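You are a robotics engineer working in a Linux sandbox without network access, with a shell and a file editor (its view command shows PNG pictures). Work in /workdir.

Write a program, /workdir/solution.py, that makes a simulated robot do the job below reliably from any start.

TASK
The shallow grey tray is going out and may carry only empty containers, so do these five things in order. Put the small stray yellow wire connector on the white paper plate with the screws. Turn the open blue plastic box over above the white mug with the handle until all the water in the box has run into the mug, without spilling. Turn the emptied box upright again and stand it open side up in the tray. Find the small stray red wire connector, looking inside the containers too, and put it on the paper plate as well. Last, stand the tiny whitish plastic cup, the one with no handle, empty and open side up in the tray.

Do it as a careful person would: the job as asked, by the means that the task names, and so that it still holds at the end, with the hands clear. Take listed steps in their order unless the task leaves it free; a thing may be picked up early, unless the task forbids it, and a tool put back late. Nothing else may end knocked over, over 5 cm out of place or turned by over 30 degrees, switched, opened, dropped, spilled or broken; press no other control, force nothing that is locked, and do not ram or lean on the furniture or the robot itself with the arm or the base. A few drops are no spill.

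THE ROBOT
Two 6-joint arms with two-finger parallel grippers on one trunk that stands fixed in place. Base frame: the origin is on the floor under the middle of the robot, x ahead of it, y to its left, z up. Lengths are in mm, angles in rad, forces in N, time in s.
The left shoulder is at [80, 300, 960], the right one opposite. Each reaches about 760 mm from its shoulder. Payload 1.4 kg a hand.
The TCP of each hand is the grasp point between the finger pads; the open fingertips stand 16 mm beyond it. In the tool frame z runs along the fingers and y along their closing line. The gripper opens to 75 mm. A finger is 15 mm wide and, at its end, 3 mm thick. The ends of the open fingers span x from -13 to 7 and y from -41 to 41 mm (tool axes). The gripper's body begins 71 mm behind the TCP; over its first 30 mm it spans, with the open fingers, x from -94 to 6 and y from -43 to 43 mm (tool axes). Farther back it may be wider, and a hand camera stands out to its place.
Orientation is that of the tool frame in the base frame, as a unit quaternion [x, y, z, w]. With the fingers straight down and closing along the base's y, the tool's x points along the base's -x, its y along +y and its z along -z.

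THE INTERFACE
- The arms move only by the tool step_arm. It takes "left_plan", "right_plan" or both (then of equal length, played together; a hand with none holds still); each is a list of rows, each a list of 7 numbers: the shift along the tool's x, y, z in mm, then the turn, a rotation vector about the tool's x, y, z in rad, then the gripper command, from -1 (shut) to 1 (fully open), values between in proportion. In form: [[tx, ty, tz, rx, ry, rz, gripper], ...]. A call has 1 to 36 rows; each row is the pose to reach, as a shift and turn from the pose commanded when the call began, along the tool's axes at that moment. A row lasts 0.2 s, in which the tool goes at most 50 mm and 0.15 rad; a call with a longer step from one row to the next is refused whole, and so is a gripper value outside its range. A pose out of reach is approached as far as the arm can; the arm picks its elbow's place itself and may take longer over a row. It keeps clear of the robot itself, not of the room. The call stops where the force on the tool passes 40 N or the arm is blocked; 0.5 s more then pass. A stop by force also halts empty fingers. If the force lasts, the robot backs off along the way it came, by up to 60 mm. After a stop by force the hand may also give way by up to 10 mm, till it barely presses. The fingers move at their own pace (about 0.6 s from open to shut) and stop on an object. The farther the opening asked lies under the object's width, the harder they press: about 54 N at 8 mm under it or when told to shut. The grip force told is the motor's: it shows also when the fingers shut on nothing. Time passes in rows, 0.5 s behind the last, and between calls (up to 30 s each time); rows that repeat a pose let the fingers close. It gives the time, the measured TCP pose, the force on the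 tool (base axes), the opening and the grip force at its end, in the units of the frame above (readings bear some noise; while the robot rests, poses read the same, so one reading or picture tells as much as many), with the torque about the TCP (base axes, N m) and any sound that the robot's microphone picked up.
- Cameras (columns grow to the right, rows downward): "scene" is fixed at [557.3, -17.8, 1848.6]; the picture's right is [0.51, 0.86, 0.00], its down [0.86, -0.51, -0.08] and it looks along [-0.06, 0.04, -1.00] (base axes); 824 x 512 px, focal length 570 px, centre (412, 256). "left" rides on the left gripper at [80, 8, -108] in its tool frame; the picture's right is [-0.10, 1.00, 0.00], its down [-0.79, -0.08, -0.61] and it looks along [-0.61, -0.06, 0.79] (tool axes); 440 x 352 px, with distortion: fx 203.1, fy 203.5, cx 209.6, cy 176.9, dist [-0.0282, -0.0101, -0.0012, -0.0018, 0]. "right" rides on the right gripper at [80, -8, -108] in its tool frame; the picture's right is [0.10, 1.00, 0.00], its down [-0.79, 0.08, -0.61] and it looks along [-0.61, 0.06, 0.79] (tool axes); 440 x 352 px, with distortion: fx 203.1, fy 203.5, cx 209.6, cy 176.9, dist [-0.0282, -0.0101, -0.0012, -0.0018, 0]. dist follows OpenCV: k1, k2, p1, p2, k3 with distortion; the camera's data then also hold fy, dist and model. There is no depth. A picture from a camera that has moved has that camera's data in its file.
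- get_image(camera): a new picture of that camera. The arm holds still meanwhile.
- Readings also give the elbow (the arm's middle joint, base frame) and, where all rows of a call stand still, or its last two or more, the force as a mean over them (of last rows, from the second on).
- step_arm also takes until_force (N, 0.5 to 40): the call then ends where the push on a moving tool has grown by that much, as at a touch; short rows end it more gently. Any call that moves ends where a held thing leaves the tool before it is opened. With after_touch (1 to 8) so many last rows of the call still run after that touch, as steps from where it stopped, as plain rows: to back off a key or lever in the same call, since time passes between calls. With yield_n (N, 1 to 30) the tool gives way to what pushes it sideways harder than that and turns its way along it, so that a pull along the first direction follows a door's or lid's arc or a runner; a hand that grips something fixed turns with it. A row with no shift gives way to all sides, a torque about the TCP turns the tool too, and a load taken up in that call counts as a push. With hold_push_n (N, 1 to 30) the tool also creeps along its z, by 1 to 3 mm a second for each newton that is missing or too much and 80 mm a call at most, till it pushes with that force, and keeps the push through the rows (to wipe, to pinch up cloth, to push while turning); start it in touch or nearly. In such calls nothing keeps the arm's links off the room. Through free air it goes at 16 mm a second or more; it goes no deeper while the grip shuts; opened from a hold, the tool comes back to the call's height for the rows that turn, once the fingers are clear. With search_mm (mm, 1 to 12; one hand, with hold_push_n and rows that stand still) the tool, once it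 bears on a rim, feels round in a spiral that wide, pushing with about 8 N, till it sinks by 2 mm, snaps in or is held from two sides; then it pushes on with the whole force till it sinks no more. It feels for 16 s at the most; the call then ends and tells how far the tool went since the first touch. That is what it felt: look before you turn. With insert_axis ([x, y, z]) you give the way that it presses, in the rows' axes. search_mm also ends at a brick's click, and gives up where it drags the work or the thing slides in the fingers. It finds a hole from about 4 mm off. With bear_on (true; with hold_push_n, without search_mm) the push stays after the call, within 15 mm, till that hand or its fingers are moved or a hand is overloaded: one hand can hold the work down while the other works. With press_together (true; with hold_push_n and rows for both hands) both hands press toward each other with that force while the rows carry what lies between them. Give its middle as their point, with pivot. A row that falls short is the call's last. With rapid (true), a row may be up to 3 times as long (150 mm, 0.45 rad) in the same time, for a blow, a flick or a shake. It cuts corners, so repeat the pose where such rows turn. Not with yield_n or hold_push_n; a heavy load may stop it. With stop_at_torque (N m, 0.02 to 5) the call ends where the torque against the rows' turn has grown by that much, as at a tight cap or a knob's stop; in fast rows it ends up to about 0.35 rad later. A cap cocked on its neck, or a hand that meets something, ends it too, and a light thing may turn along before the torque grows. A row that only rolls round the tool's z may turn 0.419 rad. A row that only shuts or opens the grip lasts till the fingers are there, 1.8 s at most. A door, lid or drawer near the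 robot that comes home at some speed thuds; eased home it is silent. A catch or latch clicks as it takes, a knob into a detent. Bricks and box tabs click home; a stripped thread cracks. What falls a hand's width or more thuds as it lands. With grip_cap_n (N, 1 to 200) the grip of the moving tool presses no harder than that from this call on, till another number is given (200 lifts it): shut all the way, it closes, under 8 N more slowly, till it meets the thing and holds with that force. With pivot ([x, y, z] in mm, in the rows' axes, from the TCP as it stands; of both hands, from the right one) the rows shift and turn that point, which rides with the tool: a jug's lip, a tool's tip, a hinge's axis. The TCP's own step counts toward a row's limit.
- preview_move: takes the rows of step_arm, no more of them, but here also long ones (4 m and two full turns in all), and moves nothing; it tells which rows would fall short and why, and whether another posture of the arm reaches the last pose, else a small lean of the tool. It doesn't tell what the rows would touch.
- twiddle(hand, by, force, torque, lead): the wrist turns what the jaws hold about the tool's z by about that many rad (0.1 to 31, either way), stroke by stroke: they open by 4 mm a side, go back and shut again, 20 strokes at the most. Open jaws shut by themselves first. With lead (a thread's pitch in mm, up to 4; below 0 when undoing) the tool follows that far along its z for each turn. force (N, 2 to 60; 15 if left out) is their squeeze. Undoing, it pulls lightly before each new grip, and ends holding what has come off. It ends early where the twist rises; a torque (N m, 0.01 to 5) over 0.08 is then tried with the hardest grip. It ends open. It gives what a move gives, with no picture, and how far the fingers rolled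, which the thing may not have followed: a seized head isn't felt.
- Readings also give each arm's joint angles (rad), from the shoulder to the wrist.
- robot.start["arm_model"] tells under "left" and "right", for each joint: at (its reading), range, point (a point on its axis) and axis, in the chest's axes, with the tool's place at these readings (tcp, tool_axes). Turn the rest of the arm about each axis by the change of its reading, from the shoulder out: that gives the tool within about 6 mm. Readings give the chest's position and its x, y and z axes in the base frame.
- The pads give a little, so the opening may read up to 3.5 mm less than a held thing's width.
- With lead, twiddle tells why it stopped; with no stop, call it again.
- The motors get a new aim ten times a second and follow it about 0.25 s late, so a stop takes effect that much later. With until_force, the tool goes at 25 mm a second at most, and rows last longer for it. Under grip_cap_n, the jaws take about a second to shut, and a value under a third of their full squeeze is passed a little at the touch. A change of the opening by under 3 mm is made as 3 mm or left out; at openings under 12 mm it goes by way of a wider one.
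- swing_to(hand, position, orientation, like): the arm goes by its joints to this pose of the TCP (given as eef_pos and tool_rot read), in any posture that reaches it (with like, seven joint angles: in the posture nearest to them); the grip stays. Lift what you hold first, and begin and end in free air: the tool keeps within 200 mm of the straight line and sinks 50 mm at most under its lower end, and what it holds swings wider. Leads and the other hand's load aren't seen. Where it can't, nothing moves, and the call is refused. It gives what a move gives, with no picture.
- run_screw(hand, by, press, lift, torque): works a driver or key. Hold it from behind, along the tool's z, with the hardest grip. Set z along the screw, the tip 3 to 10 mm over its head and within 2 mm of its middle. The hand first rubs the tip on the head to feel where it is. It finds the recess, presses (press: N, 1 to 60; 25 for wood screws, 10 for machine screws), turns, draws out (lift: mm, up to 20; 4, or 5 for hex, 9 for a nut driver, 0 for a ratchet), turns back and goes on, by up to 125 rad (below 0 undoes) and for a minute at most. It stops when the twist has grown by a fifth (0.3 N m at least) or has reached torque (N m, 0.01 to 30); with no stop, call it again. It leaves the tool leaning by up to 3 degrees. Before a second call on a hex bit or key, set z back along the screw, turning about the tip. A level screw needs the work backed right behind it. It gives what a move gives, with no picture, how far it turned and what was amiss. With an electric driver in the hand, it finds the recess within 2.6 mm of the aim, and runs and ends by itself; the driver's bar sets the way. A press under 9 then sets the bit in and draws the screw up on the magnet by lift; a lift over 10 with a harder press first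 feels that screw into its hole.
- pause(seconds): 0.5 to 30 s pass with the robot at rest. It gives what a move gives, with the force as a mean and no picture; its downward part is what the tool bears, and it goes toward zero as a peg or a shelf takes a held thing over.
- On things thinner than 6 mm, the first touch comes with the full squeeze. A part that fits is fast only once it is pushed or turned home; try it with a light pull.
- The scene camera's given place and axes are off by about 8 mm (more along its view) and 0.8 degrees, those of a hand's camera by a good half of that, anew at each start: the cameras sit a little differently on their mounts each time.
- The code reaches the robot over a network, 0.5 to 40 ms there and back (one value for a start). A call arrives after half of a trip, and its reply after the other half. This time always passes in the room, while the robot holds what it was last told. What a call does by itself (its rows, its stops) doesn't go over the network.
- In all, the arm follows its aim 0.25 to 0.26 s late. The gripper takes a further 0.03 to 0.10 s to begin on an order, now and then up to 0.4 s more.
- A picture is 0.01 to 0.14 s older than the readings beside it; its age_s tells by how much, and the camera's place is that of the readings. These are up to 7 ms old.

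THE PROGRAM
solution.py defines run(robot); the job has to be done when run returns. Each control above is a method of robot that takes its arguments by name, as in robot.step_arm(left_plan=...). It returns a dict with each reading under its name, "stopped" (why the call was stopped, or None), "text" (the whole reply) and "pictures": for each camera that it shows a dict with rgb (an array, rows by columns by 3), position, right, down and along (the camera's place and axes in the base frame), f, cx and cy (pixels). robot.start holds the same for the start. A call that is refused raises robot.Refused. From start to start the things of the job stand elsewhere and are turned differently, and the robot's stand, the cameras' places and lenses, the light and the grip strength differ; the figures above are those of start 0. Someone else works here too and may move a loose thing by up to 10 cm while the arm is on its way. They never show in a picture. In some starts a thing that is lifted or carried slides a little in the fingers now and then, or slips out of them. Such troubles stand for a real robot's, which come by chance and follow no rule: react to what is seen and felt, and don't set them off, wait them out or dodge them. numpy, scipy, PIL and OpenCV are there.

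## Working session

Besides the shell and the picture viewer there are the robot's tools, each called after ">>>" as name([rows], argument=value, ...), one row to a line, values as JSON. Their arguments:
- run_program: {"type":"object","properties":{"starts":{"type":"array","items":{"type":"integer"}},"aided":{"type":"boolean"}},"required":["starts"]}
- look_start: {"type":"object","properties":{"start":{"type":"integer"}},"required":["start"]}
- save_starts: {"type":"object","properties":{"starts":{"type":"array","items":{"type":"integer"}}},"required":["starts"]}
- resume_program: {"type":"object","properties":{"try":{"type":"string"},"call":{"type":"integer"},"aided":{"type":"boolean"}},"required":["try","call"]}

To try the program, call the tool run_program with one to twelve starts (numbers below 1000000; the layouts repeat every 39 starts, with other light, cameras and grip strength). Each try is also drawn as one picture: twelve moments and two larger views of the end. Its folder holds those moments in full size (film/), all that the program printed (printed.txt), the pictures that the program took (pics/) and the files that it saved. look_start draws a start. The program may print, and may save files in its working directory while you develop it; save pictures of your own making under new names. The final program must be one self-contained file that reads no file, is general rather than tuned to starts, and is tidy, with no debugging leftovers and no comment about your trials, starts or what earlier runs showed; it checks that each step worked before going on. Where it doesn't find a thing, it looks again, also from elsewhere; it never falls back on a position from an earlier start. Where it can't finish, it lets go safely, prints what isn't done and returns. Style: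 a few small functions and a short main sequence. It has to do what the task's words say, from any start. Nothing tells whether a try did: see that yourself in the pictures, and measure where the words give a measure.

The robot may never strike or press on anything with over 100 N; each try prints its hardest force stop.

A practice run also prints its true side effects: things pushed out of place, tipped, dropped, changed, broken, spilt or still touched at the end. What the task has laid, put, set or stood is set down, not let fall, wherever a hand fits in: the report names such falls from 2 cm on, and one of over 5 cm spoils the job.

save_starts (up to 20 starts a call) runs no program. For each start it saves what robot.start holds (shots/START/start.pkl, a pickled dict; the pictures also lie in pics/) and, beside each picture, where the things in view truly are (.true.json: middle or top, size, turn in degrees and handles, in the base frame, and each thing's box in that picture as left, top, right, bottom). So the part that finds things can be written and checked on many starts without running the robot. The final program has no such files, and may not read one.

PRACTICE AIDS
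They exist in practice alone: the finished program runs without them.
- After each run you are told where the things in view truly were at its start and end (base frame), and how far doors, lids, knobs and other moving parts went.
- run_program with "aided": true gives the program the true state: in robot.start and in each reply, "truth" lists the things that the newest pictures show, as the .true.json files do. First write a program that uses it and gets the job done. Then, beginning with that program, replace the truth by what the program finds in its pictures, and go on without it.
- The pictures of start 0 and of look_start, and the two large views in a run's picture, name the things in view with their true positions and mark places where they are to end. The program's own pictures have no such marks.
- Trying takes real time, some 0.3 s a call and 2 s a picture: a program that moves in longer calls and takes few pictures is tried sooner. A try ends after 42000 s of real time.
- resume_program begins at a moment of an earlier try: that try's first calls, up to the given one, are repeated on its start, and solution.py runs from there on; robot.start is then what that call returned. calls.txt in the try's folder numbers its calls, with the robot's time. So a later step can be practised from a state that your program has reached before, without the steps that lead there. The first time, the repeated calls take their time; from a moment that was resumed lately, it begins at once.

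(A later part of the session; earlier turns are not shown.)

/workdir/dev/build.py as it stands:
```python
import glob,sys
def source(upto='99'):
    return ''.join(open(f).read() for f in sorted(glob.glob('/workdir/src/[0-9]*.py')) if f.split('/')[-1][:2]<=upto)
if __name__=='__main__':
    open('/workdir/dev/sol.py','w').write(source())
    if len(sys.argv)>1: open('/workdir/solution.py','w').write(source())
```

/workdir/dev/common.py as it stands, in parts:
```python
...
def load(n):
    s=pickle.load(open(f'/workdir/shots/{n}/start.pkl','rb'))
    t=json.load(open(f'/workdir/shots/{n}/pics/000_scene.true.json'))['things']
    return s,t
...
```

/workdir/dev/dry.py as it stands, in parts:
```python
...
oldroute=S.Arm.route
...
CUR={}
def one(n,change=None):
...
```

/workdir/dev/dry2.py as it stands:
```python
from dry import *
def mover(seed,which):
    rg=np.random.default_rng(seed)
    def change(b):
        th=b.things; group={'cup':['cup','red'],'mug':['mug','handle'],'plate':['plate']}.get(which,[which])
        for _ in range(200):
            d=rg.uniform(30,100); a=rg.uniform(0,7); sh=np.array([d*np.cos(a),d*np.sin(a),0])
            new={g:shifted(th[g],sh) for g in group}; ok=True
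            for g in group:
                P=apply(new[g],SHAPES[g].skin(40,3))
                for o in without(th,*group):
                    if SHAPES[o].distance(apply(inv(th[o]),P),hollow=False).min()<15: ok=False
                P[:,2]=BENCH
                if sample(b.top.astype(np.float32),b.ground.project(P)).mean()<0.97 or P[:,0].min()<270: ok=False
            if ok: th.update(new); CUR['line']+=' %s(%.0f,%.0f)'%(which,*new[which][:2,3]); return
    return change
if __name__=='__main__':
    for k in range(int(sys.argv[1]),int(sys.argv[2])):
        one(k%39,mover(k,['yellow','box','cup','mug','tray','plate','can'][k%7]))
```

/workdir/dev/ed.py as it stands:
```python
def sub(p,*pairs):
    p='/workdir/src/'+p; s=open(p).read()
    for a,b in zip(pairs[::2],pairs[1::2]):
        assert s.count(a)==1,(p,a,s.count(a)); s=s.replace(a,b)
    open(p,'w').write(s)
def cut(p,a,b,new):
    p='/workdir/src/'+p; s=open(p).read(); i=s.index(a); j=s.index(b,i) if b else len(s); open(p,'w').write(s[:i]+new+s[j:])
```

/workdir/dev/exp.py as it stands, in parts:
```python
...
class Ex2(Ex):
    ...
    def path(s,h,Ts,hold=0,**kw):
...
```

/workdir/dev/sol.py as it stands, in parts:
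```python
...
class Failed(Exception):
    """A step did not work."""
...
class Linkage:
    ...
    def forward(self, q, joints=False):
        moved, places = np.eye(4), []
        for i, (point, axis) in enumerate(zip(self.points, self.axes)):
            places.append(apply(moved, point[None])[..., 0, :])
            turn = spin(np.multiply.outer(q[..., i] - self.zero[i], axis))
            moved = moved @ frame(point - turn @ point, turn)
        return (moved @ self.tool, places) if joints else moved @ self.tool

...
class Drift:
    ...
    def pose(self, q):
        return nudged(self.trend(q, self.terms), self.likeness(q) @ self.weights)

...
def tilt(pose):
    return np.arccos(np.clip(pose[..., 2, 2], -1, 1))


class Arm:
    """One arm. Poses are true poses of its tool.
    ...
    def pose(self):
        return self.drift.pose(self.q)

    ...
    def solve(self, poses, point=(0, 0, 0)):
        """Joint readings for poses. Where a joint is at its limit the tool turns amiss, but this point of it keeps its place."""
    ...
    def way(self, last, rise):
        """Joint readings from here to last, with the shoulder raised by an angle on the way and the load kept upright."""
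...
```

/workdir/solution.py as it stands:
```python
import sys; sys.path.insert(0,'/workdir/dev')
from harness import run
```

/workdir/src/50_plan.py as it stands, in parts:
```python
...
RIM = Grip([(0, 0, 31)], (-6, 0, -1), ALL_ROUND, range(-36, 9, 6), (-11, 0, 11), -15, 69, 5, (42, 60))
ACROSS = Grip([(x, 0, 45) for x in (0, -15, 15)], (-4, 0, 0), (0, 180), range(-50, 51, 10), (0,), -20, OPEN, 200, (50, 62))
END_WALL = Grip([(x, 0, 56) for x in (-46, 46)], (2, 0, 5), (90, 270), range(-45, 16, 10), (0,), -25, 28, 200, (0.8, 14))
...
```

```bash
cd /workdir/dev; cat > /tmp/dstat.py <<'EOF'
import sys; sys.path.insert(0,'/workdir/dev')
from dry2 import *
import dry,io,contextlib,pickle
ST=[]
def route(arm,goal,th):
    ok=True
    try: j=oldroute(arm,goal,th)
    except S.Failed: ok=False
    if arm.load:
        last=arm.solve(goal); mid=S.tilt(arm.link.forward((arm.q+last)/2)@arm.held); w=arm.way(last,0)
        ST.append((arm.load,ok,mid,S.tilt(arm.drift.pose(w)@arm.held).max(),np.abs(np.diff(w,axis=0)).max(),abs(last[5]-arm.q[5]),CUR['line'][:18]))
    if not ok: raise S.Failed('there is no clear way')
    return j
S.Arm.route=route
a,b=int(sys.argv[1]),int(sys.argv[2]); out=io.StringIO()
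with contextlib.redirect_stdout(out):
    for k in range(a,b):
        one(k%39,None if k<39 else mover(k,['box','box','mug','tray','box','mug','cup'][k%7]))
pickle.dump(ST,open(f'/tmp/ST{a}.pkl','wb')); open(f'/tmp/dry{a}.txt','w').write(out.getvalue())
EOF
(OMP_NUM_THREADS=1 timeout 560 python3 /tmp/dstat.py 0 55 & OMP_NUM_THREADS=1 timeout 560 python3 /tmp/dstat.py 55 110; wait)
cat > /tmp/dst2.py <<'EOF'
import pickle,numpy as np,glob
ST=sum((pickle.load(open(f,'rb')) for f in glob.glob('/tmp/ST*.pkl')),[])
for nm in ('box','yellow','red','cup'):
    A=np.array([s[1:6] for s in ST if s[0]==nm],float); print(nm,len(A),'fails',int((1-A[:,0]).sum()))
    for lo,hi in ((0,.2),(.2,.4),(.4,.5),(.5,.6),(.6,.7),(.7,.8),(.8,1),(1,4)):
        m=(A[:,1]>=lo)&(A[:,1]<hi)
        if m.any(): print('   mid %.1f-%.1f n=%d fail=%d tilt max %.2f jump max %.2f roll max %.1f'%(lo,hi,m.sum(),(1-A[m,0]).sum(),A[m,2].max(),A[m,3].max(),A[m,4].max()))
EOF
python3 /tmp/dst2.py; cat /tmp/dry0.txt /tmp/dry55.txt | grep '!' | cut -c1-200
```

```text
box 315 fails 29
   mid 0.0-0.2 n=210 fail=0 tilt max 0.00 jump max 0.06 roll max 1.8
   mid 0.2-0.4 n=22 fail=0 tilt max 0.01 jump max 0.07 roll max 1.9
   mid 0.4-0.5 n=22 fail=0 tilt max 0.05 jump max 0.10 roll max 2.9
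   mid 0.5-0.6 n=26 fail=4 tilt max 0.45 jump max 0.48 roll max 3.1
   mid 0.6-0.7 n=11 fail=6 tilt max 0.55 jump max 0.44 roll max 3.0
   mid 0.7-0.8 n=5 fail=0 tilt max 0.07 jump max 0.13 roll max 2.9
   mid 0.8-1.0 n=19 fail=19 tilt max 0.56 jump max 0.50 roll max 3.7
yellow 110 fails 0
   mid 0.0-0.2 n=107 fail=0 tilt max 0.00 jump max 0.05 roll max 1.8
   mid 0.2-0.4 n=3 fail=0 tilt max 0.00 jump max 0.05 roll max 1.7
red 109 fails 0
   mid 0.0-0.2 n=101 fail=0 tilt max 0.00 jump max 0.07 roll max 2.1
   mid 0.2-0.4 n=7 fail=0 tilt max 0.00 jump max 0.09 roll max 2.3
   mid 0.4-0.5 n=1 fail=0 tilt max 0.02 jump max 0.10 roll max 2.5
cup 109 fails 0
   mid 0.0-0.2 n=109 fail=0 tilt max 0.00 jump max 0.09 roll max 3.6
34 | y R 0.4 l-24 s0.63 | b L 3.8 l30 s0.33 P 1.6 s0.11 e53 j5 59 t115 !there is no clear way. P 1.6 s0.11 e53 j5 59 t115 !there is no clear way. | b L 3.8 l40 s0.27 P 0.4 s0.13 e61 j5 53 t125 !there 
19 mug(587,137) | y R 0.5 l-28 s0.80 | b L 4.8 l40 s0.21 P 0.7 s0.11 e62 j5 57 t125 !there is no clear way. P 0.7 s0.11 e62 j5 57 t125 !there is no clear way. | b L 4.7 l40 s0.21 P 0.7 s0.11 e62 j5 57
25 box(427,158) | y R 0.4 l-24 s0.72 | b L 3.9 l30 s0.34 P 1.6 s0.11 e53 j5 59 t115 !there is no clear way. | r R 1.2 l-32 s0.37 | c R 1.1 l0 s0.43 9s
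34 tray(383,58) | y R 0.4 l-24 s0.34 | b L 3.8 l40 s0.27 P 0.4 s0.13 e61 j5 53 t125 !there is no clear way. P 0.4 s0.13 e61 j5 53 t125 !there is no clear way. | b L 3.9 l30 s0.33 P 1.6 s0.11 e53 j5 59
```

```bash
cat /tmp/dry0.txt /tmp/dry55.txt | grep -E '\| b[W]? [LR] [0-9.inf]+ l[0-9]' | cut -c1-170; echo; cat /tmp/dry0.txt /tmp/dry55.txt | grep -c bW;  cat /tmp/dry0.txt /tmp/dry55.txt | grep -oE '\| b[W]? [LR] [0-9.inf]+ l-?[0-9]+' | awk '{print $2,$3,$5}' | sort | uniq -c
```

```text
34 | y R 0.4 l-24 s0.63 | b L 3.8 l30 s0.33 P 1.6 s0.11 e53 j5 59 t115 !there is no clear way. P 1.6 s0.11 e53 j5 59 t115 !there is no clear way. | b L 3.8 l40 s0.27 P 0.
19 mug(587,137) | y R 0.5 l-28 s0.80 | b L 4.8 l40 s0.21 P 0.7 s0.11 e62 j5 57 t125 !there is no clear way. P 0.7 s0.11 e62 j5 57 t125 !there is no clear way. | b L 4.7 l
25 box(427,158) | y R 0.4 l-24 s0.72 | b L 3.9 l30 s0.34 P 1.6 s0.11 e53 j5 59 t115 !there is no clear way. | r R 1.2 l-32 s0.37 | c R 1.1 l0 s0.43 9s
26 mug(558,144) | y R 0.6 l-36 s0.73 | b L 3.3 l30 s0.43 P 1.0 s0.15 e58 j5 56 t115 | r R 1.4 l-24 s0.58 | c R 0.5 l6 s0.39 9s
34 tray(383,58) | y R 0.4 l-24 s0.34 | b L 3.8 l40 s0.27 P 0.4 s0.13 e61 j5 53 t125 !there is no clear way. P 0.4 s0.13 e61 j5 53 t125 !there is no clear way. | b L 3.9 l

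14
      4 b L l-40
    102 b L l-50
      4 b L l30
     10 b L l40
     11 bW L l-25
      3 bW L l-45
```

```bash
cd /workdir/dev; python3 - <<'EOF'
from ed import *
sub('50_plan.py',"(0, 180), range(-50, 51, 10), (0,)","(0, 180), range(-50, 1, 10), (0,)")
EOF
python3 build.py; rm /tmp/ST*.pkl
(OMP_NUM_THREADS=1 timeout 570 python3 /tmp/dstat.py 0 65 & OMP_NUM_THREADS=1 timeout 570 python3 /tmp/dstat.py 65 130; wait)
python3 /tmp/dst2.py | head -9; cat /tmp/dry0.txt /tmp/dry65.txt | grep -E '!|<room' | cut -c1-220;  cat /tmp/dry0.txt /tmp/dry65.txt | grep -oE '\| b[W]? [LR] [0-9.inf]+ l-?[0-9]+' | awk '{print $2,$3,$5}' | sort | uniq -c; head -39 /tmp/dry0.txt | sed -E 's/ (s|e|t)[0-9.]+//g; s/ j5 [0-9]+//' | cut -c1-130 | sed -n '1,3p;12p;15p;28p;34,36p'
```

```text
box 277 fails 0
   mid 0.0-0.2 n=183 fail=0 tilt max 0.00 jump max 0.06 roll max 1.8
   mid 0.2-0.4 n=30 fail=0 tilt max 0.01 jump max 0.07 roll max 1.9
   mid 0.4-0.5 n=25 fail=0 tilt max 0.02 jump max 0.14 roll max 2.5
   mid 0.5-0.6 n=23 fail=0 tilt max 0.03 jump max 0.10 roll max 2.5
   mid 0.6-0.7 n=10 fail=0 tilt max 0.05 jump max 0.17 roll max 2.9
   mid 0.7-0.8 n=6 fail=0 tilt max 0.07 jump max 0.13 roll max 2.9
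yellow 130 fails 0
   mid 0.0-0.2 n=121 fail=0 tilt max 0.00 jump max 0.05 roll max 1.9
      8 b L l-40
    122 b L l-50
      1 bW L l-15
     10 bW L l-25
      3 bW L l-35
      3 bW L l-45
 0 | y R 1.3 l-36 | b L 2.7 l-50 P 1.3 | r R 2.2 l-28 | c R 0.7 l6 6s
 1 | y R 1.2 l-36 | bW L 1.8 l-35 | b L 3.8 l-50 P 2.3 | r R 2.5 l-28 | c R 0.7 l6 6s
 2 | y R 2.5 l-36 | bW L 1.9 l-25 | b L 2.9 l-50 P 1.7 | r R 4.7 l-36 | c R 1.8 l-30 6s
11 | y R 2.5 l-36 | b L 3.7 l-50 P 2.5 | r R 4.9 l-36 | c R 1.8 l-30 7s
14 | y R 0.6 l-36 | b L 7.4 l-50 P 4.7 | r R 2.0 l-28 | c R 0.4 l6 8s
27 | y R 2.5 l-36 | bW L 4.9 l-45 | b L 3.2 l-50 P 1.9 | r R 4.9 l-36 | c R 1.8 l0 6s
33 | y R 2.6 l-36 | b L 3.3 l-50 P 2.0 | r R 5.5 l-36 | c R 1.8 l-30 7s
34 | y R 0.4 l-24 | b L 3.9 l-40 P 3.2 | r R 1.4 l-32 | c R 1.3 l0 8s
35 | y R 1.2 l-36 | b L 5.1 l-40 P 3.6 | r R 2.3 l-28 | c R 0.8 l6 7s
```

```bash
cd /workdir/dev; rm -f MODE; python3 build.py x; python3 -m pyflakes ../solution.py 2>&1 | head; awk 'length>130' ../solution.py | wc -l; wc -l ../solution.py; cp ../solution.py ../out/solution_v5.py; rm -rf ../src_v5pre; cp -r ../src ../src_v5
```

```text
python3.13: No module named pyflakes
0
1407 ../solution.py
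```

>>> run_program(starts=[7054,7034,7047,7021,7022,7053,7057,7031,7036,7041,7050,7055])

```text
start 7054: the program ran to its end; ended at 230 s after 113 calls; force stops 0; side effects: none; picture: runs/028_start7054/film.png
truly, at the start (base frame, mm): wire connector middle [389.0, 7.0, 764.0], turned 135.0 degrees; paper plate middle [574.0, -157.0, 757.0], turned 135.0 degrees; single outlet box middle [470.0, 165.0, 782.0], turned 160.0 degrees; mug middle [564.0, 58.0, 795.0], turned -45.0 degrees; fixings tray middle [389.0, 7.0, 767.0], turned 135.0 degrees; wire connector middle [264.0, -196.0, 764.0], turned 135.0 degrees; small cup middle [264.0, -196.0, 763.0], turned 135.0 degrees; drink can middle [357.0, -199.0, 808.0], turned 150.0 degrees; wooden stake middle [464.0, -396.0, 755.0], turned 141.0 degrees; cleated plank top middle [416.0, -254.0, 719.0], turned 135.0 degrees; wooden stake middle [370.0, -478.0, 755.0], turned 138.0 degrees; wood screw middle [523.0, -180.0, 756.0], turned 135.0 degrees; wood screw middle [568.0, -199.0, 756.0], turned 150.0 degrees; wood screw middle [544.0, -152.0, 756.0], turned 125.0 degrees; wood screw middle [588.0, -171.0, 756.0], turned 140.0 degrees; layout sheet middle [624.0, 360.0, 748.0], its own corners [[796.0, 400.0, 748.0], [628.0, 536.0, 745.0], [453.0, 320.0, 747.0], [620.0, 184.0, 744.0]], 100% lying open
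truly, at the end (base frame, mm): wire connector middle [543.0, -110.0, 765.0], turned 88.0 degrees; paper plate middle [574.0, -157.0, 757.0], turned 135.0 degrees; single outlet box middle [357.0, 32.0, 786.0], turned -47.0 degrees; mug middle [564.0, 58.0, 795.0], turned -45.0 degrees; fixings tray middle [389.0, 7.0, 767.0], turned 135.0 degrees; wire connector middle [579.0, -111.0, 765.0], turned 42.0 degrees; small cup middle [425.0, -30.0, 767.0], turned 177.0 degrees; wooden stake middle [370.0, -478.0, 755.0], turned 138.0 degrees; cleated plank top middle [416.0, -254.0, 719.0], turned 135.0 degrees; wooden stake middle [464.0, -396.0, 755.0], turned 141.0 degrees; work glove middle [-48.0, -464.0, 754.0]
The job is done.

start 7034: the program ran to its end; ended at 226 s after 114 calls; force stops 0; side effects: none; picture: runs/028_start7034/film.png
truly, at the start (base frame, mm): wire connector middle [424.0, 42.0, 764.0], turned 135.0 degrees; paper plate middle [610.0, -122.0, 757.0], turned 135.0 degrees; single outlet box middle [521.0, 260.0, 782.0], turned -33.0 degrees; mug middle [640.0, 117.0, 795.0], turned 143.0 degrees; fixings tray middle [424.0, 42.0, 767.0], turned 135.0 degrees; wire connector middle [299.0, -161.0, 764.0], turned 135.0 degrees; small cup middle [299.0, -161.0, 763.0], turned 135.0 degrees; drink can middle [393.0, -164.0, 808.0], turned 150.0 degrees; wooden stake middle [499.0, -360.0, 755.0], turned 141.0 degrees; cleated plank top middle [451.0, -218.0, 719.0], turned 135.0 degrees; wooden stake middle [405.0, -443.0, 755.0], turned 138.0 degrees; wood screw middle [559.0, -144.0, 756.0], turned 135.0 degrees; wood screw middle [603.0, -163.0, 756.0], turned 150.0 degrees; wood screw middle [579.0, -117.0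, 756.0], turned 125.0 degrees; work glove middle [155.0, -199.0, 754.0]; wood screw middle [624.0, -136.0, 756.0], turned 140.0 degrees
truly, at the end (base frame, mm): wire connector middle [598.0, -69.0, 765.0], turned -180.0 degrees; paper plate middle [610.0, -122.0, 757.0], turned 135.0 degrees; single outlet box middle [392.0, 70.0, 786.0], turned -46.0 degrees; mug middle [640.0, 117.0, 795.0], turned 143.0 degrees; fixings tray middle [424.0, 42.0, 767.0], turned 135.0 degrees; wire connector middle [603.0, -183.0, 765.0], turned 58.0 degrees; small cup middle [462.0, 11.0, 767.0], turned -180.0 degrees; wooden stake middle [405.0, -443.0, 755.0], turned 138.0 degrees
The job is done.

start 7047: the program ran to its end; ended at 258 s after 140 calls; force stops 0; side effects: none; picture: runs/028_start7047/film.png
truly, at the start (base frame, mm): wire connector middle [495.0, 42.0, 764.0], turned 135.0 degrees; paper plate middle [680.0, -122.0, 757.0], turned 135.0 degrees; single outlet box middle [658.0, 264.0, 783.0], turned 168.0 degrees; mug middle [619.0, 123.0, 795.0], turned 156.0 degrees; fixings tray middle [495.0, 42.0, 767.0], turned 135.0 degrees; wire connector middle [370.0, -161.0, 764.0], turned 135.0 degrees; small cup middle [370.0, -161.0, 763.0], turned 135.0 degrees; cleated plank top middle [522.0, -218.0, 719.0], turned 135.0 degrees; drink can middle [463.0, -164.0, 808.0], turned 150.0 degrees; wooden stake middle [476.0, -443.0, 755.0], turned 138.0 degrees; wooden stake middle [570.0, -360.0, 755.0], turned 141.0 degrees; work glove middle [226.0, -199.0, 754.0]; wood screw middle [629.0, -144.0, 756.0], turned 135.0 degrees; wood screw middle [674.0, -163.0, 756.0], turned 150.0 degrees; wood screw middle [650.0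, -117.0, 756.0], turned 125.0 degrees; wood screw middle [694.0, -136.0, 756.0], turned 140.0 degrees
truly, at the end (base frame, mm): wire connector middle [619.0, -112.0, 765.0], turned 150.0 degrees; paper plate middle [680.0, -122.0, 757.0], turned 135.0 degrees; single outlet box middle [463.0, 70.0, 786.0], turned 135.0 degrees; mug middle [619.0, 123.0, 795.0], turned 156.0 degrees; fixings tray middle [495.0, 42.0, 767.0], turned 135.0 degrees; wire connector middle [659.0, -183.0, 765.0], turned 135.0 degrees; small cup middle [515.0, -7.0, 767.0], turned -165.0 degrees; work glove middle [58.0, -428.0, 754.0]; wooden stake middle [476.0, -443.0, 755.0], turned 138.0 degrees
The job is done.

start 7021: the program ran to its end; ended at 297 s after 152 calls; force stops 0; side effects: none; picture: runs/028_start7021/film.png
truly, at the start (base frame, mm): wire connector middle [460.0, 7.0, 764.0], turned 135.0 degrees; paper plate middle [645.0, -157.0, 757.0], turned 135.0 degrees; single outlet box middle [564.0, 185.0, 782.0], turned 157.0 degrees; mug middle [608.0, 85.0, 795.0], turned -133.0 degrees; fixings tray middle [460.0, 7.0, 767.0], turned 135.0 degrees; wire connector middle [334.0, -196.0, 764.0], turned 135.0 degrees; small cup middle [334.0, -196.0, 763.0], turned 135.0 degrees; drink can middle [428.0, -199.0, 808.0], turned 150.0 degrees; cleated plank top middle [487.0, -254.0, 719.0], turned 135.0 degrees; wooden stake middle [535.0, -396.0, 755.0], turned 141.0 degrees; wooden stake middle [440.0, -478.0, 755.0], turned 138.0 degrees; work glove middle [191.0, -235.0, 754.0]; wood screw middle [594.0, -180.0, 756.0], turned 135.0 degrees; wood screw middle [639.0, -199.0, 756.0], turned 150.0 degrees; wood screw middle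 [614.0, -152.0, 756.0], turned 125.0 degrees; wood screw middle [659.0, -171.0, 756.0], turned 140.0 degrees
truly, at the end (base frame, mm): wire connector middle [612.0, -114.0, 765.0], turned 151.0 degrees; paper plate middle [645.0, -157.0, 757.0], turned 135.0 degrees; single outlet box middle [429.0, 33.0, 786.0], turned 134.0 degrees; mug middle [608.0, 85.0, 795.0], turned -133.0 degrees; fixings tray middle [460.0, 7.0, 767.0], turned 135.0 degrees; wire connector middle [606.0, -167.0, 765.0], turned 91.0 degrees; small cup middle [486.0, -37.0, 767.0], turned -30.0 degrees; wooden stake middle [440.0, -478.0, 755.0], turned 138.0 degrees; work glove middle [23.0, -464.0, 754.0]; cleated plank top middle [487.0, -254.0, 719.0], turned 135.0 degrees
Setback: the cup is not where it was.
The job is done.

start 7022: the program ran to its end; ended at 229 s after 125 calls; force stops 0; side effects: none; picture: runs/028_start7022/film.png
truly, at the start (base frame, mm): wire connector middle [495.0, 42.0, 764.0], turned 135.0 degrees; paper plate middle [680.0, -122.0, 757.0], turned 135.0 degrees; single outlet box middle [580.0, 287.0, 782.0], turned -176.0 degrees; mug middle [672.0, 151.0, 795.0], turned -42.0 degrees; fixings tray middle [495.0, 42.0, 767.0], turned 135.0 degrees; wire connector middle [370.0, -161.0, 764.0], turned 135.0 degrees; small cup middle [370.0, -161.0, 763.0], turned 135.0 degrees; cleated plank top middle [522.0, -218.0, 719.0], turned 135.0 degrees; drink can middle [463.0, -164.0, 808.0], turned 150.0 degrees; wooden stake middle [476.0, -443.0, 755.0], turned 138.0 degrees; wooden stake middle [570.0, -360.0, 755.0], turned 141.0 degrees; work glove middle [226.0, -199.0, 754.0]; wood screw middle [629.0, -144.0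, 756.0], turned 135.0 degrees; wood screw middle [674.0, -163.0, 756.0], turned 150.0 degrees; wood screw middle [650.0, -117.0, 756.0], turned 125.0 degrees; wood screw middle [694.0, -136.0, 756.0], turned 140.0 degrees
truly, at the end (base frame, mm): wire connector middle [618.0, -114.0, 765.0], turned -180.0 degrees; paper plate middle [680.0, -122.0, 757.0], turned 135.0 degrees; single outlet box middle [458.0, 73.0, 786.0], turned -45.0 degrees; mug middle [672.0, 151.0, 795.0], turned -42.0 degrees; fixings tray middle [495.0, 42.0, 767.0], turned 135.0 degrees; wire connector middle [661.0, -181.0, 765.0], turned 173.0 degrees; small cup middle [522.0, 1.0, 767.0], turned 175.0 degrees; work glove middle [58.0, -428.0, 754.0]; wooden stake middle [476.0, -443.0, 755.0], turned 138.0 degrees
The job is done.

start 7053: the program ran to its end; ended at 319 s after 128 calls; force stops 0; side effects: fixings tray was pushed out of place; mug was pushed out of place; picture: runs/028_start7053/film.png
truly, at the start (base frame, mm): wire connector middle [495.0, 42.0, 764.0], turned 135.0 degrees; paper plate middle [680.0, -122.0, 757.0], turned 135.0 degrees; single outlet box middle [574.0, 194.0, 782.0], turned -36.0 degrees; mug middle [670.0, 93.0, 795.0], turned -45.0 degrees; fixings tray middle [495.0, 42.0, 767.0], turned 135.0 degrees; wire connector middle [370.0, -161.0, 764.0], turned 135.0 degrees; small cup middle [370.0, -161.0, 763.0], turned 135.0 degrees; cleated plank top middle [522.0, -218.0, 719.0], turned 135.0 degrees; drink can middle [463.0, -164.0, 808.0], turned 150.0 degrees; wooden stake middle [476.0, -443.0, 755.0], turned 138.0 degrees; wooden stake middle [570.0, -360.0, 755.0], turned 141.0 degrees; work glove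 middle [226.0, -199.0, 754.0]; wood screw middle [629.0, -144.0, 756.0], turned 135.0 degrees; wood screw middle [674.0, -163.0, 756.0], turned 150.0 degrees; wood screw middle [650.0, -117.0, 756.0], turned 125.0 degrees; wood screw middle [694.0, -136.0, 756.0], turned 140.0 degrees
truly, at the end (base frame, mm): wire connector middle [617.0, -115.0, 765.0], turned 179.0 degrees; paper plate middle [680.0, -122.0, 757.0], turned 135.0 degrees; single outlet box middle [584.0, 91.0, 782.0], turned -62.0 degrees; mug middle [690.0, 61.0, 795.0], turned 3.0 degrees; fixings tray middle [454.0, 5.0, 767.0], turned 121.0 degrees; wire connector middle [370.0, -161.0, 764.0], turned 135.0 degrees; small cup middle [370.0, -161.0, 763.0], turned 135.0 degrees; work glove middle [58.0, -428.0, 754.0]; wooden stake middle [476.0, -443.0, 755.0], turned 138.0 degrees
Setback: the box seems to have moved.
Setback: the left arm did not arrive (it fell short).
Setback: the left arm did not arrive (it fell short).
Setback: the box is not where it was.
Setback: the box is not where it was.
Setback: the box is not where it was.
Setback: the box is not where it was.
Setback: the box is not where it was.
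Setback: the box is not where it was.
Setback: the box is not where it was.
Setback: the box is not where it was.
Setback: the box is not where it was.
Setback: the box is not where it was.
Setback: the mug seems to have moved.
Setback: the box is not where it was.
Setback: the box is not where it was.
Setback: the box is not where it was.
Setback: the box is not where it was.
Setback: the box is not where it was.
Not done: the box to the tray; the red to the plate; the cup to the tray.

start 7057: the program ran to its end; ended at 264 s after 134 calls; force stops 0; side effects: none; picture: runs/028_start7057/film.png
truly, at the start (base frame, mm): wire connector middle [424.0, 42.0, 764.0], turned 135.0 degrees; paper plate middle [610.0, -122.0, 757.0], turned 135.0 degrees; single outlet box middle [533.0, 188.0, 782.0], turned -40.0 degrees; mug middle [600.0, 93.0, 795.0], turned -45.0 degrees; fixings tray middle [424.0, 42.0, 767.0], turned 135.0 degrees; wire connector middle [299.0, -161.0, 764.0], turned 135.0 degrees; small cup middle [299.0, -161.0, 763.0], turned 135.0 degrees; drink can middle [393.0, -164.0, 808.0], turned 150.0 degrees; wooden stake middle [499.0, -360.0, 755.0], turned 141.0 degrees; cleated plank top middle [451.0, -218.0, 719.0], turned 135.0 degrees; wooden stake middle [405.0, -443.0, 755.0], turned 138.0 degrees; wood screw middle [559.0, -144.0, 756.0], turned 135.0 degrees; wood screw middle [603.0, -163.0, 756.0], turned 150.0 degrees; wood screw middle [579.0, -117.0, 756.0], turned 125.0 degrees; work glove middle [155.0, -199.0, 754.0]; wood screw middle [624.0, -136.0, 756.0], turned 140.0 degrees
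truly, at the end (base frame, mm): wire connector middle [594.0, -71.0, 765.0], turned 167.0 degrees; paper plate middle [610.0, -122.0, 757.0], turned 135.0 degrees; single outlet box middle [392.0, 71.0, 786.0], turned -45.0 degrees; mug middle [600.0, 93.0, 795.0], turned -45.0 degrees; fixings tray middle [424.0, 42.0, 767.0], turned 135.0 degrees; wire connector middle [558.0, -124.0, 765.0], turned 134.0 degrees; small cup middle [463.0, 18.0, 767.0], turned -175.0 degrees; wooden stake middle [405.0, -443.0, 755.0], turned 138.0 degrees
Setback: the cup seems to have moved.
The job is done.

start 7031: the program ran to its end; ended at 219 s after 119 calls; force stops 0; side effects: none; picture: runs/028_start7031/film.png
truly, at the start (base frame, mm): wire connector middle [495.0, 42.0, 764.0], turned 135.0 degrees; paper plate middle [680.0, -122.0, 757.0], turned 135.0 degrees; single outlet box middle [540.0, 238.0, 782.0], turned -105.0 degrees; mug middle [642.0, 113.0, 795.0], turned 51.0 degrees; fixings tray middle [495.0, 42.0, 767.0], turned 135.0 degrees; wire connector middle [370.0, -161.0, 764.0], turned 135.0 degrees; small cup middle [370.0, -161.0, 763.0], turned 135.0 degrees; cleated plank top middle [522.0, -218.0, 719.0], turned 135.0 degrees; drink can middle [463.0, -164.0, 808.0], turned 150.0 degrees; wooden stake middle [476.0, -443.0, 755.0], turned 138.0 degrees; wooden stake middle [570.0, -360.0, 755.0], turned 141.0 degrees; work glove middle [226.0, -199.0, 754.0]; wood screw middle [629.0, -144.0, 756.0], turned 135.0 degrees; wood screw middle [674.0, -163.0, 756.0], turned 150.0 degrees; wood screw middle [650.0, -117.0, 756.0], turned 125.0 degrees; wood screw middle [694.0, -136.0, 756.0], turned 140.0 degrees
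truly, at the end (base frame, mm): wire connector middle [617.0, -115.0, 765.0], turned 180.0 degrees; paper plate middle [680.0, -122.0, 757.0], turned 135.0 degrees; single outlet box middle [460.0, 80.0, 786.0], turned -47.0 degrees; mug middle [642.0, 113.0, 795.0], turned 51.0 degrees; fixings tray middle [495.0, 42.0, 767.0], turned 135.0 degrees; wire connector middle [627.0, -163.0, 765.0], turned 60.0 degrees; small cup middle [508.0, -1.0, 767.0], turned -165.0 degrees; work glove middle [58.0, -428.0, 754.0]; wooden stake middle [476.0, -443.0, 755.0], turned 138.0 degrees
The job is done.

start 7036: the program ran to its end; ended at 242 s after 122 calls; force stops 0; side effects: none; picture: runs/028_start7036/film.png
truly, at the start (base frame, mm): wire connector middle [389.0, 7.0, 764.0], turned 135.0 degrees; paper plate middle [574.0, -157.0, 757.0], turned 135.0 degrees; single outlet box middle [507.0, 240.0, 783.0], turned 161.0 degrees; mug middle [558.0, 110.0, 795.0], turned -147.0 degrees; fixings tray middle [389.0, 7.0, 767.0], turned 135.0 degrees; wire connector middle [264.0, -196.0, 764.0], turned 135.0 degrees; small cup middle [264.0, -196.0, 763.0], turned 135.0 degrees; drink can middle [357.0, -199.0, 808.0], turned 150.0 degrees; wooden stake middle [464.0, -396.0, 755.0], turned 141.0 degrees; cleated plank top middle [416.0, -254.0, 719.0], turned 135.0 degrees; wooden stake middle [370.0, -478.0, 755.0], turned 138.0 degrees; wood screw middle [523.0, -180.0, 756.0], turned 135.0 degrees; wood screw middle [568.0, -199.0, 756.0], turned 150.0 degrees; wood screw middle [544.0, -152.0, 756.0], turned 125.0 degrees; wood screw middle [588.0, -171.0, 756.0], turned 140.0 degrees; layout sheet middle [624.0, 360.0, 748.0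], its own corners [[796.0, 400.0, 748.0], [628.0, 536.0, 745.0], [453.0, 320.0, 748.0], [620.0, 184.0, 744.0]], 100% lying open
truly, at the end (base frame, mm): wire connector middle [572.0, -113.0, 765.0], turned 167.0 degrees; paper plate middle [574.0, -157.0, 757.0], turned 135.0 degrees; single outlet box middle [357.0, 39.0, 786.0], turned 136.0 degrees; mug middle [558.0, 110.0, 795.0], turned -147.0 degrees; fixings tray middle [389.0, 7.0, 767.0], turned 135.0 degrees; wire connector middle [612.0, -119.0, 765.0], turned 46.0 degrees; small cup middle [426.0, -14.0, 767.0], turned 174.0 degrees; wooden stake middle [370.0, -478.0, 755.0], turned 138.0 degrees; cleated plank top middle [416.0, -254.0, 719.0], turned 135.0 degrees; wooden stake middle [464.0, -396.0, 755.0], turned 141.0 degrees
Setback: the cup seems to have moved.
Setback: the can seems to have moved.
The job is done.

start 7041: the program ran to its end; ended at 229 s after 116 calls; force stops 0; side effects: none; picture: runs/028_start7041/film.png
truly, at the start (base frame, mm): wire connector middle [389.0, 7.0, 764.0], turned 135.0 degrees; paper plate middle [574.0, -157.0, 757.0], turned 135.0 degrees; single outlet box middle [457.0, 196.0, 782.0], turned 133.0 degrees; mug middle [572.0, 110.0, 795.0], turned -29.0 degrees; fixings tray middle [389.0, 7.0, 767.0], turned 135.0 degrees; wire connector middle [264.0, -196.0, 764.0], turned 135.0 degrees; small cup middle [264.0, -196.0, 763.0], turned 135.0 degrees; drink can middle [357.0, -199.0, 808.0], turned 150.0 degrees; wooden stake middle [464.0, -396.0, 755.0], turned 141.0 degrees; cleated plank top middle [416.0, -254.0, 719.0], turned 135.0 degrees; wooden stake middle [370.0, -478.0, 755.0], turned 138.0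 degrees; wood screw middle [523.0, -180.0, 756.0], turned 135.0 degrees; wood screw middle [568.0, -199.0, 756.0], turned 150.0 degrees; wood screw middle [544.0, -152.0, 756.0], turned 125.0 degrees; wood screw middle [588.0, -171.0, 756.0], turned 140.0 degrees; layout sheet middle [624.0, 360.0, 748.0], its own corners [[796.0, 400.0, 748.0], [628.0, 536.0, 745.0], [453.0, 320.0, 747.0], [620.0, 184.0, 744.0]], 100% lying open
truly, at the end (base frame, mm): wire connector middle [578.0, -115.0, 765.0], turned -150.0 degrees; paper plate middle [574.0, -157.0, 757.0], turned 135.0 degrees; single outlet box middle [363.0, 35.0, 786.0], turned -28.0 degrees; mug middle [572.0, 110.0, 795.0], turned -29.0 degrees; fixings tray middle [389.0, 7.0, 767.0], turned 135.0 degrees; wire connector middle [534.0, -108.0, 765.0], turned -150.0 degrees; small cup middle [416.0, -36.0, 767.0], turned 180.0 degrees; wooden stake middle [370.0, -478.0, 755.0], turned 138.0 degrees; cleated plank top middle [416.0, -254.0, 719.0], turned 135.0 degrees; wooden stake middle [464.0, -396.0, 755.0], turned 141.0 degrees
The job is done.

start 7050: the program ran to its end; ended at 240 s after 126 calls; force stops 0; side effects: none; picture: runs/028_start7050/film.png
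truly, at the start (base frame, mm): wire connector middle [424.0, -28.0, 764.0], turned 135.0 degrees; paper plate middle [610.0, -192.0, 757.0], turned 135.0 degrees; single outlet box middle [549.0, 182.0, 783.0], turned -25.0 degrees; mug middle [600.0, 23.0, 795.0], turned -45.0 degrees; fixings tray middle [424.0, -28.0, 767.0], turned 135.0 degrees; wire connector middle [299.0, -232.0, 764.0], turned 135.0 degrees; small cup middle [299.0, -232.0, 763.0], turned 135.0 degrees; drink can middle [393.0, -235.0, 808.0], turned 150.0 degrees; cleated plank top middle [451.0, -289.0, 719.0], turned 135.0 degrees; work glove middle [155.0, -270.0, 754.0]; wooden stake middle [499.0, -431.0, 755.0], turned 141.0 degrees; wooden stake middle [405.0, -514.0, 755.0], turned 138.0 degrees; layout sheet middle [660.0, 325.0, 748.0], its own corners [[831.0, 365.0, 748.0], [664.0, 501.0, 745.0], [488.0, 284.0, 747.0], [656.0, 148.0, 744.0]], 100% lying open; wood screw middle [559.0, -215.0, 756.0], turned 135.0 degrees; wood screw middle [579.0, -187.0, 756.0], turned 125.0 degrees; wood screw middle [603.0, -234.0, 756.0], turned 150.0 degrees
truly, at the end (base frame, mm): wire connector middle [607.0, -146.0, 765.0], turned -165.0 degrees; paper plate middle [610.0, -192.0, 757.0], turned 135.0 degrees; single outlet box middle [383.0, 7.0, 786.0], turned -46.0 degrees; mug middle [600.0, 23.0, 795.0], turned -45.0 degrees; fixings tray middle [424.0, -28.0, 767.0], turned 135.0 degrees; wire connector middle [561.0, -192.0, 765.0], turned -165.0 degrees; small cup middle [460.0, -49.0, 767.0], turned 166.0 degrees; wooden stake middle [405.0, -514.0, 755.0], turned 138.0 degrees; cleated plank top middle [451.0, -289.0, 719.0], turned 135.0 degrees; wooden stake middle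 [499.0, -431.0, 755.0], turned 141.0 degrees
Setback: the box slipped out of the fingers.
The job is done.

start 7055: the program ran to its end; ended at 228 s after 118 calls; force stops 0; side effects: none; picture: runs/028_start7055/film.png
truly, at the start (base frame, mm): wire connector middle [460.0, 7.0, 764.0], turned 135.0 degrees; paper plate middle [645.0, -157.0, 757.0], turned 135.0 degrees; single outlet box middle [528.0, 202.0, 782.0], turned -42.0 degrees; mug middle [592.0, 76.0, 795.0], turned 43.0 degrees; fixings tray middle [460.0, 7.0, 767.0], turned 135.0 degrees; wire connector middle [334.0, -196.0, 764.0], turned 135.0 degrees; small cup middle [334.0, -196.0, 763.0], turned 135.0 degrees; drink can middle [428.0, -199.0, 808.0], turned 150.0 degrees; cleated plank top middle [487.0, -254.0, 719.0], turned 135.0 degrees; wooden stake middle [535.0, -396.0, 755.0], turned 141.0 degrees; wooden stake middle [440.0, -478.0, 755.0], turned 138.0 degrees; work glove middle [191.0, -235.0, 754.0]; wood screw middle [594.0, -180.0, 756.0], turned 135.0 degrees; wood screw middle [639.0, -199.0, 756.0], turned 150.0 degrees; wood screw middle [614.0, -152.0, 756.0], turned 125.0 degrees; wood screw middle [659.0, -171.0, 756.0], turned 140.0 degrees
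truly, at the end (base frame, mm): wire connector middle [585.0, -148.0, 765.0], turned 165.0 degrees; paper plate middle [645.0, -157.0, 757.0], turned 135.0 degrees; single outlet box middle [429.0, 36.0, 786.0], turned -45.0 degrees; mug middle [592.0, 76.0, 795.0], turned 43.0 degrees; fixings tray middle [460.0, 7.0, 767.0], turned 135.0 degrees; wire connector middle [606.0, -107.0, 765.0], turned 47.0 degrees; small cup middle [479.0, -37.0, 767.0], turned -75.0 degrees; wooden stake middle [440.0, -478.0, 755.0], turned 138.0 degrees; work glove middle [23.0, -464.0, 754.0]; cleated plank top middle [487.0, -254.0, 719.0], turned 135.0 degrees; wooden stake middle [535.0, -396.0, 755.0], turned 141.0 degrees
The job is done.
```

View /workdir/runs/028_start7053/film.png

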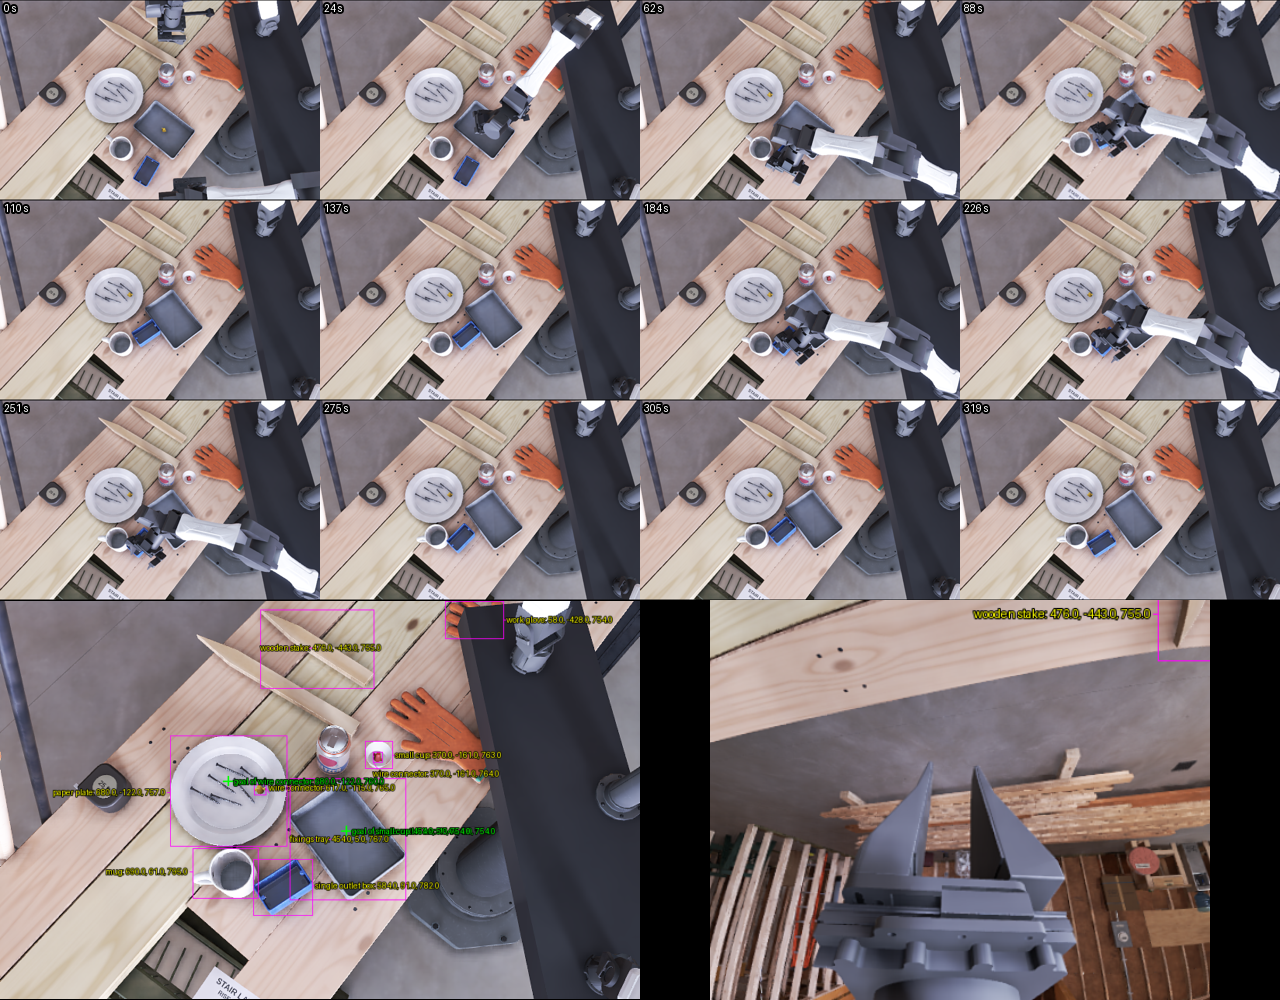

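```bash
cd /workdir/runs/028_start7053; ls; cut -c1-110 calls.txt | sed -n '26,62p'; ls pics | tr '\n' ' ' | cut -c1-900; cat /workdir/dev/sheet.py
```

```text
calls.txt
film
film.png
pics
printed.txt
solution.py
26 40.5 s get_image
27 40.6 s get_image
28 43.2 s step_arm
29 43.2 s get_image
30 45.3 s step_arm
31 46.4 s step_arm
32 48.7 s step_arm
33 54.2 s step_arm
34 54.2 s get_image
35 61.5 s step_arm
36 61.5 s get_image
37 66.6 s step_arm
38 66.6 s get_image
39 73.8 s step_arm
40 79.1 s step_arm
41 80.6 s step_arm
42 80.6 s get_image
43 88.2 s step_arm
44 93.7 s step_arm
45 95.4 s step_arm
46 95.4 s get_image
47 103.5 s step_arm
48 103.5 s get_image
49 103.6 s get_image
50 109.8 s step_arm
51 109.8 s get_image
52 117.6 s step_arm
53 117.6 s get_image
54 117.7 s get_image
55 123.5 s step_arm
56 123.5 s get_image
57 130.8 s step_arm
58 130.8 s get_image
59 130.9 s get_image
60 136.6 s step_arm
61 136.7 s get_image
62 144.3 s step_arm
000_left.json 000_left.png 000_right.json 000_right.png 000_scene.json 000_scene.png 001_left.json 001_left.png 003_left.json 003_left.png 006_left.json 006_left.png 007_right.json 007_right.png 009_right.json 009_right.png 012_right.json 012_right.png 013_scene.json 013_scene.png 014_scene.json 014_scene.png 017_scene.json 017_scene.png 018_right.json 018_right.png 020_right.json 020_right.png 029_right.json 029_right.png 031_scene.json 031_scene.png 032_right.json 032_right.png 034_right.json 034_right.png 041_scene.json 041_scene.png 044_scene.json 044_scene.png 047_scene.json 047_scene.png 053_scene.json 053_scene.png 059_scene.json 059_scene.png 062_scene.json 062_scene.png 063_left.json 063_left.png 066_scene.json 066_scene.png 069_scene.json 069_scene.png 070_left.json 070_left.png 072_scene.json 072_scene.png 075_scene.json 075_scene.png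 076_left.json 076_left.png 078_scene.json 
import sys,glob
from PIL import Image, ImageDraw
d,a,b=sys.argv[1],int(sys.argv[2]),int(sys.argv[3])
fs=[f for f in sorted(glob.glob('/workdir/runs/%s/pics/*.png'%d)) if a<=int(f.split('/')[-1][:3])<=b]
W=Image.new('RGB',(400*4,280*((len(fs)+3)//4)))
for i,f in enumerate(fs):
    im=Image.open(f).convert('RGB')
    if 'scene' in f: im=im.crop((172,88,652,424))
    im=im.resize((400,280),Image.LANCZOS); ImageDraw.Draw(im).text((4,4),f.split('/')[-1][:-4],fill='yellow')
    W.paste(im,(400*(i%4),280*(i//4)))
W.save(sys.argv[4] if len(sys.argv)>4 else '/workdir/out/sheet.png')
```

```bash
cd /workdir; ls runs/028_start7053/pics/*.png | xargs -n1 basename | tr '\n' ' ' | cut -c300-1100; python3 dev/sheet.py 028_start7053 41 76 out/a.png
```

```text
.png 059_scene.png 062_scene.png 063_left.png 066_scene.png 069_scene.png 070_left.png 072_scene.png 075_scene.png 076_left.png 078_scene.png 081_scene.png 082_left.png 084_scene.png 086_scene.png 087_left.png 089_scene.png 091_scene.png 092_left.png 094_scene.png 096_scene.png 097_left.png 099_scene.png 101_scene.png 102_left.png 104_scene.png 106_scene.png 107_left.png 109_scene.png 111_scene.png 112_left.png 114_scene.png 116_scene.png 118_scene.png 120_scene.png 121_left.png 124_scene.png 126_scene.png 127_left.png 130_scene.png 132_scene.png 133_left.png 136_scene.png 138_scene.png 139_left.png 141_scene.png 143_scene.png 144_left.png 146_scene.png 
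```

View /workdir/out/a.png

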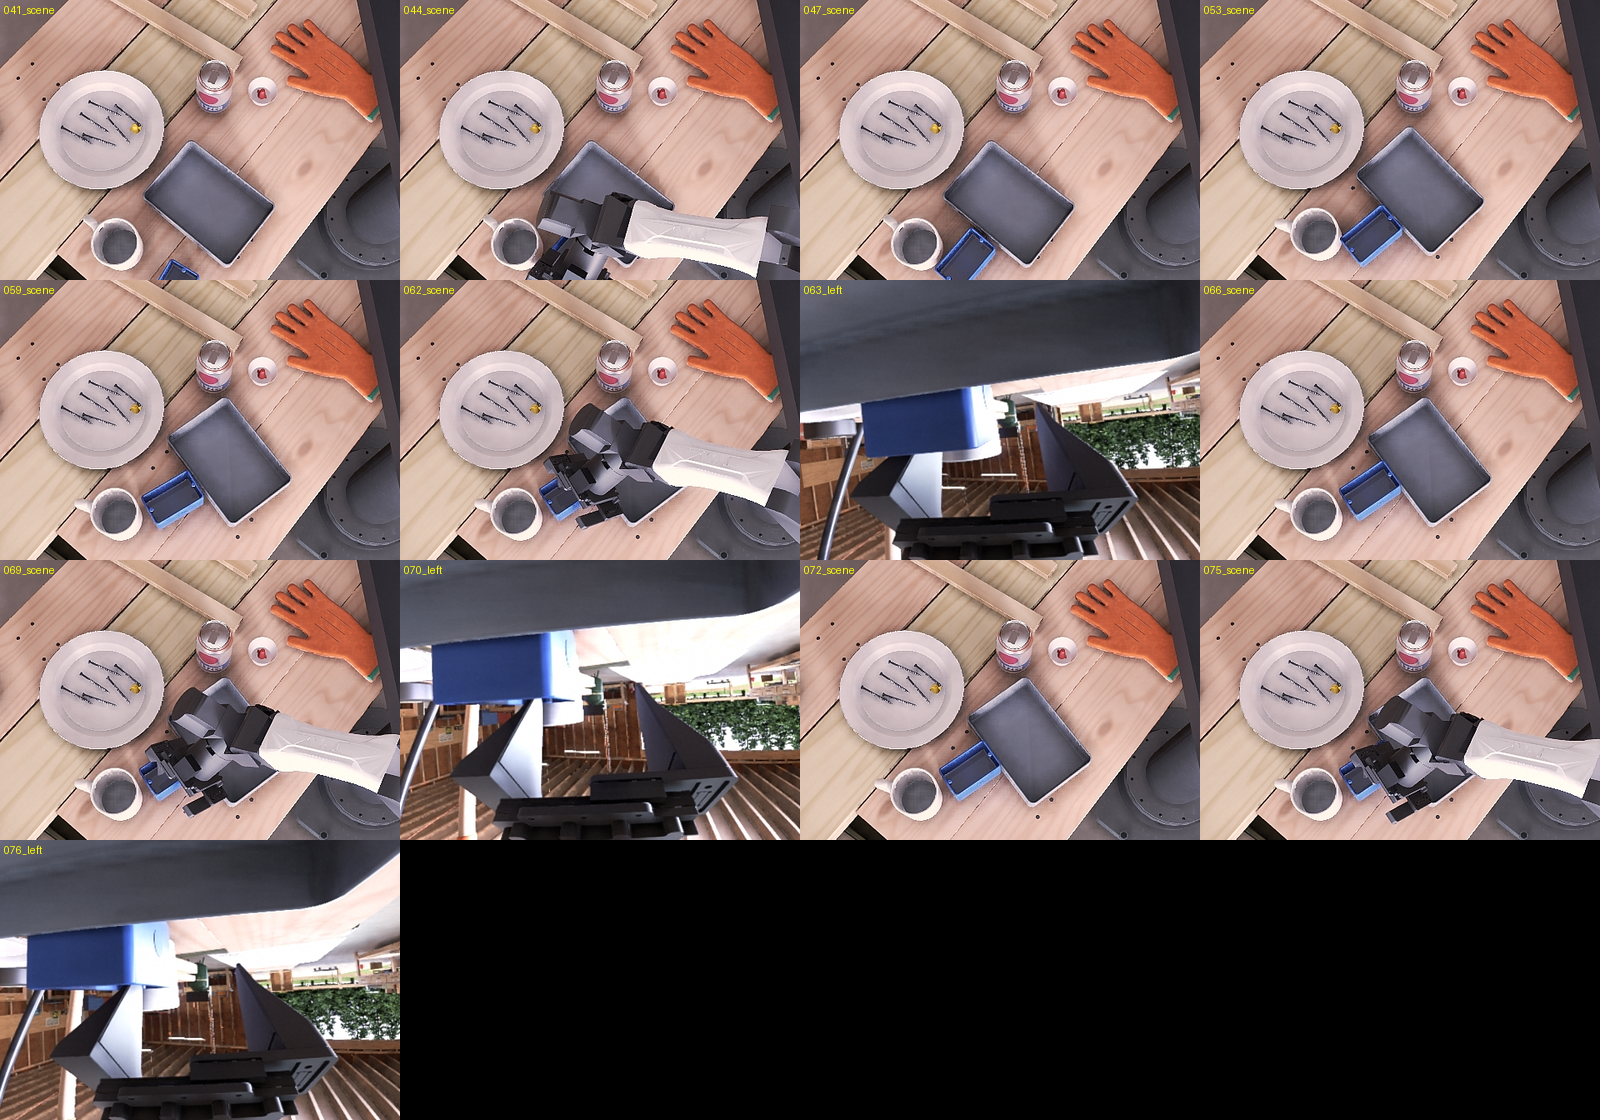

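>>> save_starts(starts=[7053])

```text
shots/7053: start.pkl, pics/000_scene.true.json, pics/000_right.true.json, pics/000_left.true.json
```

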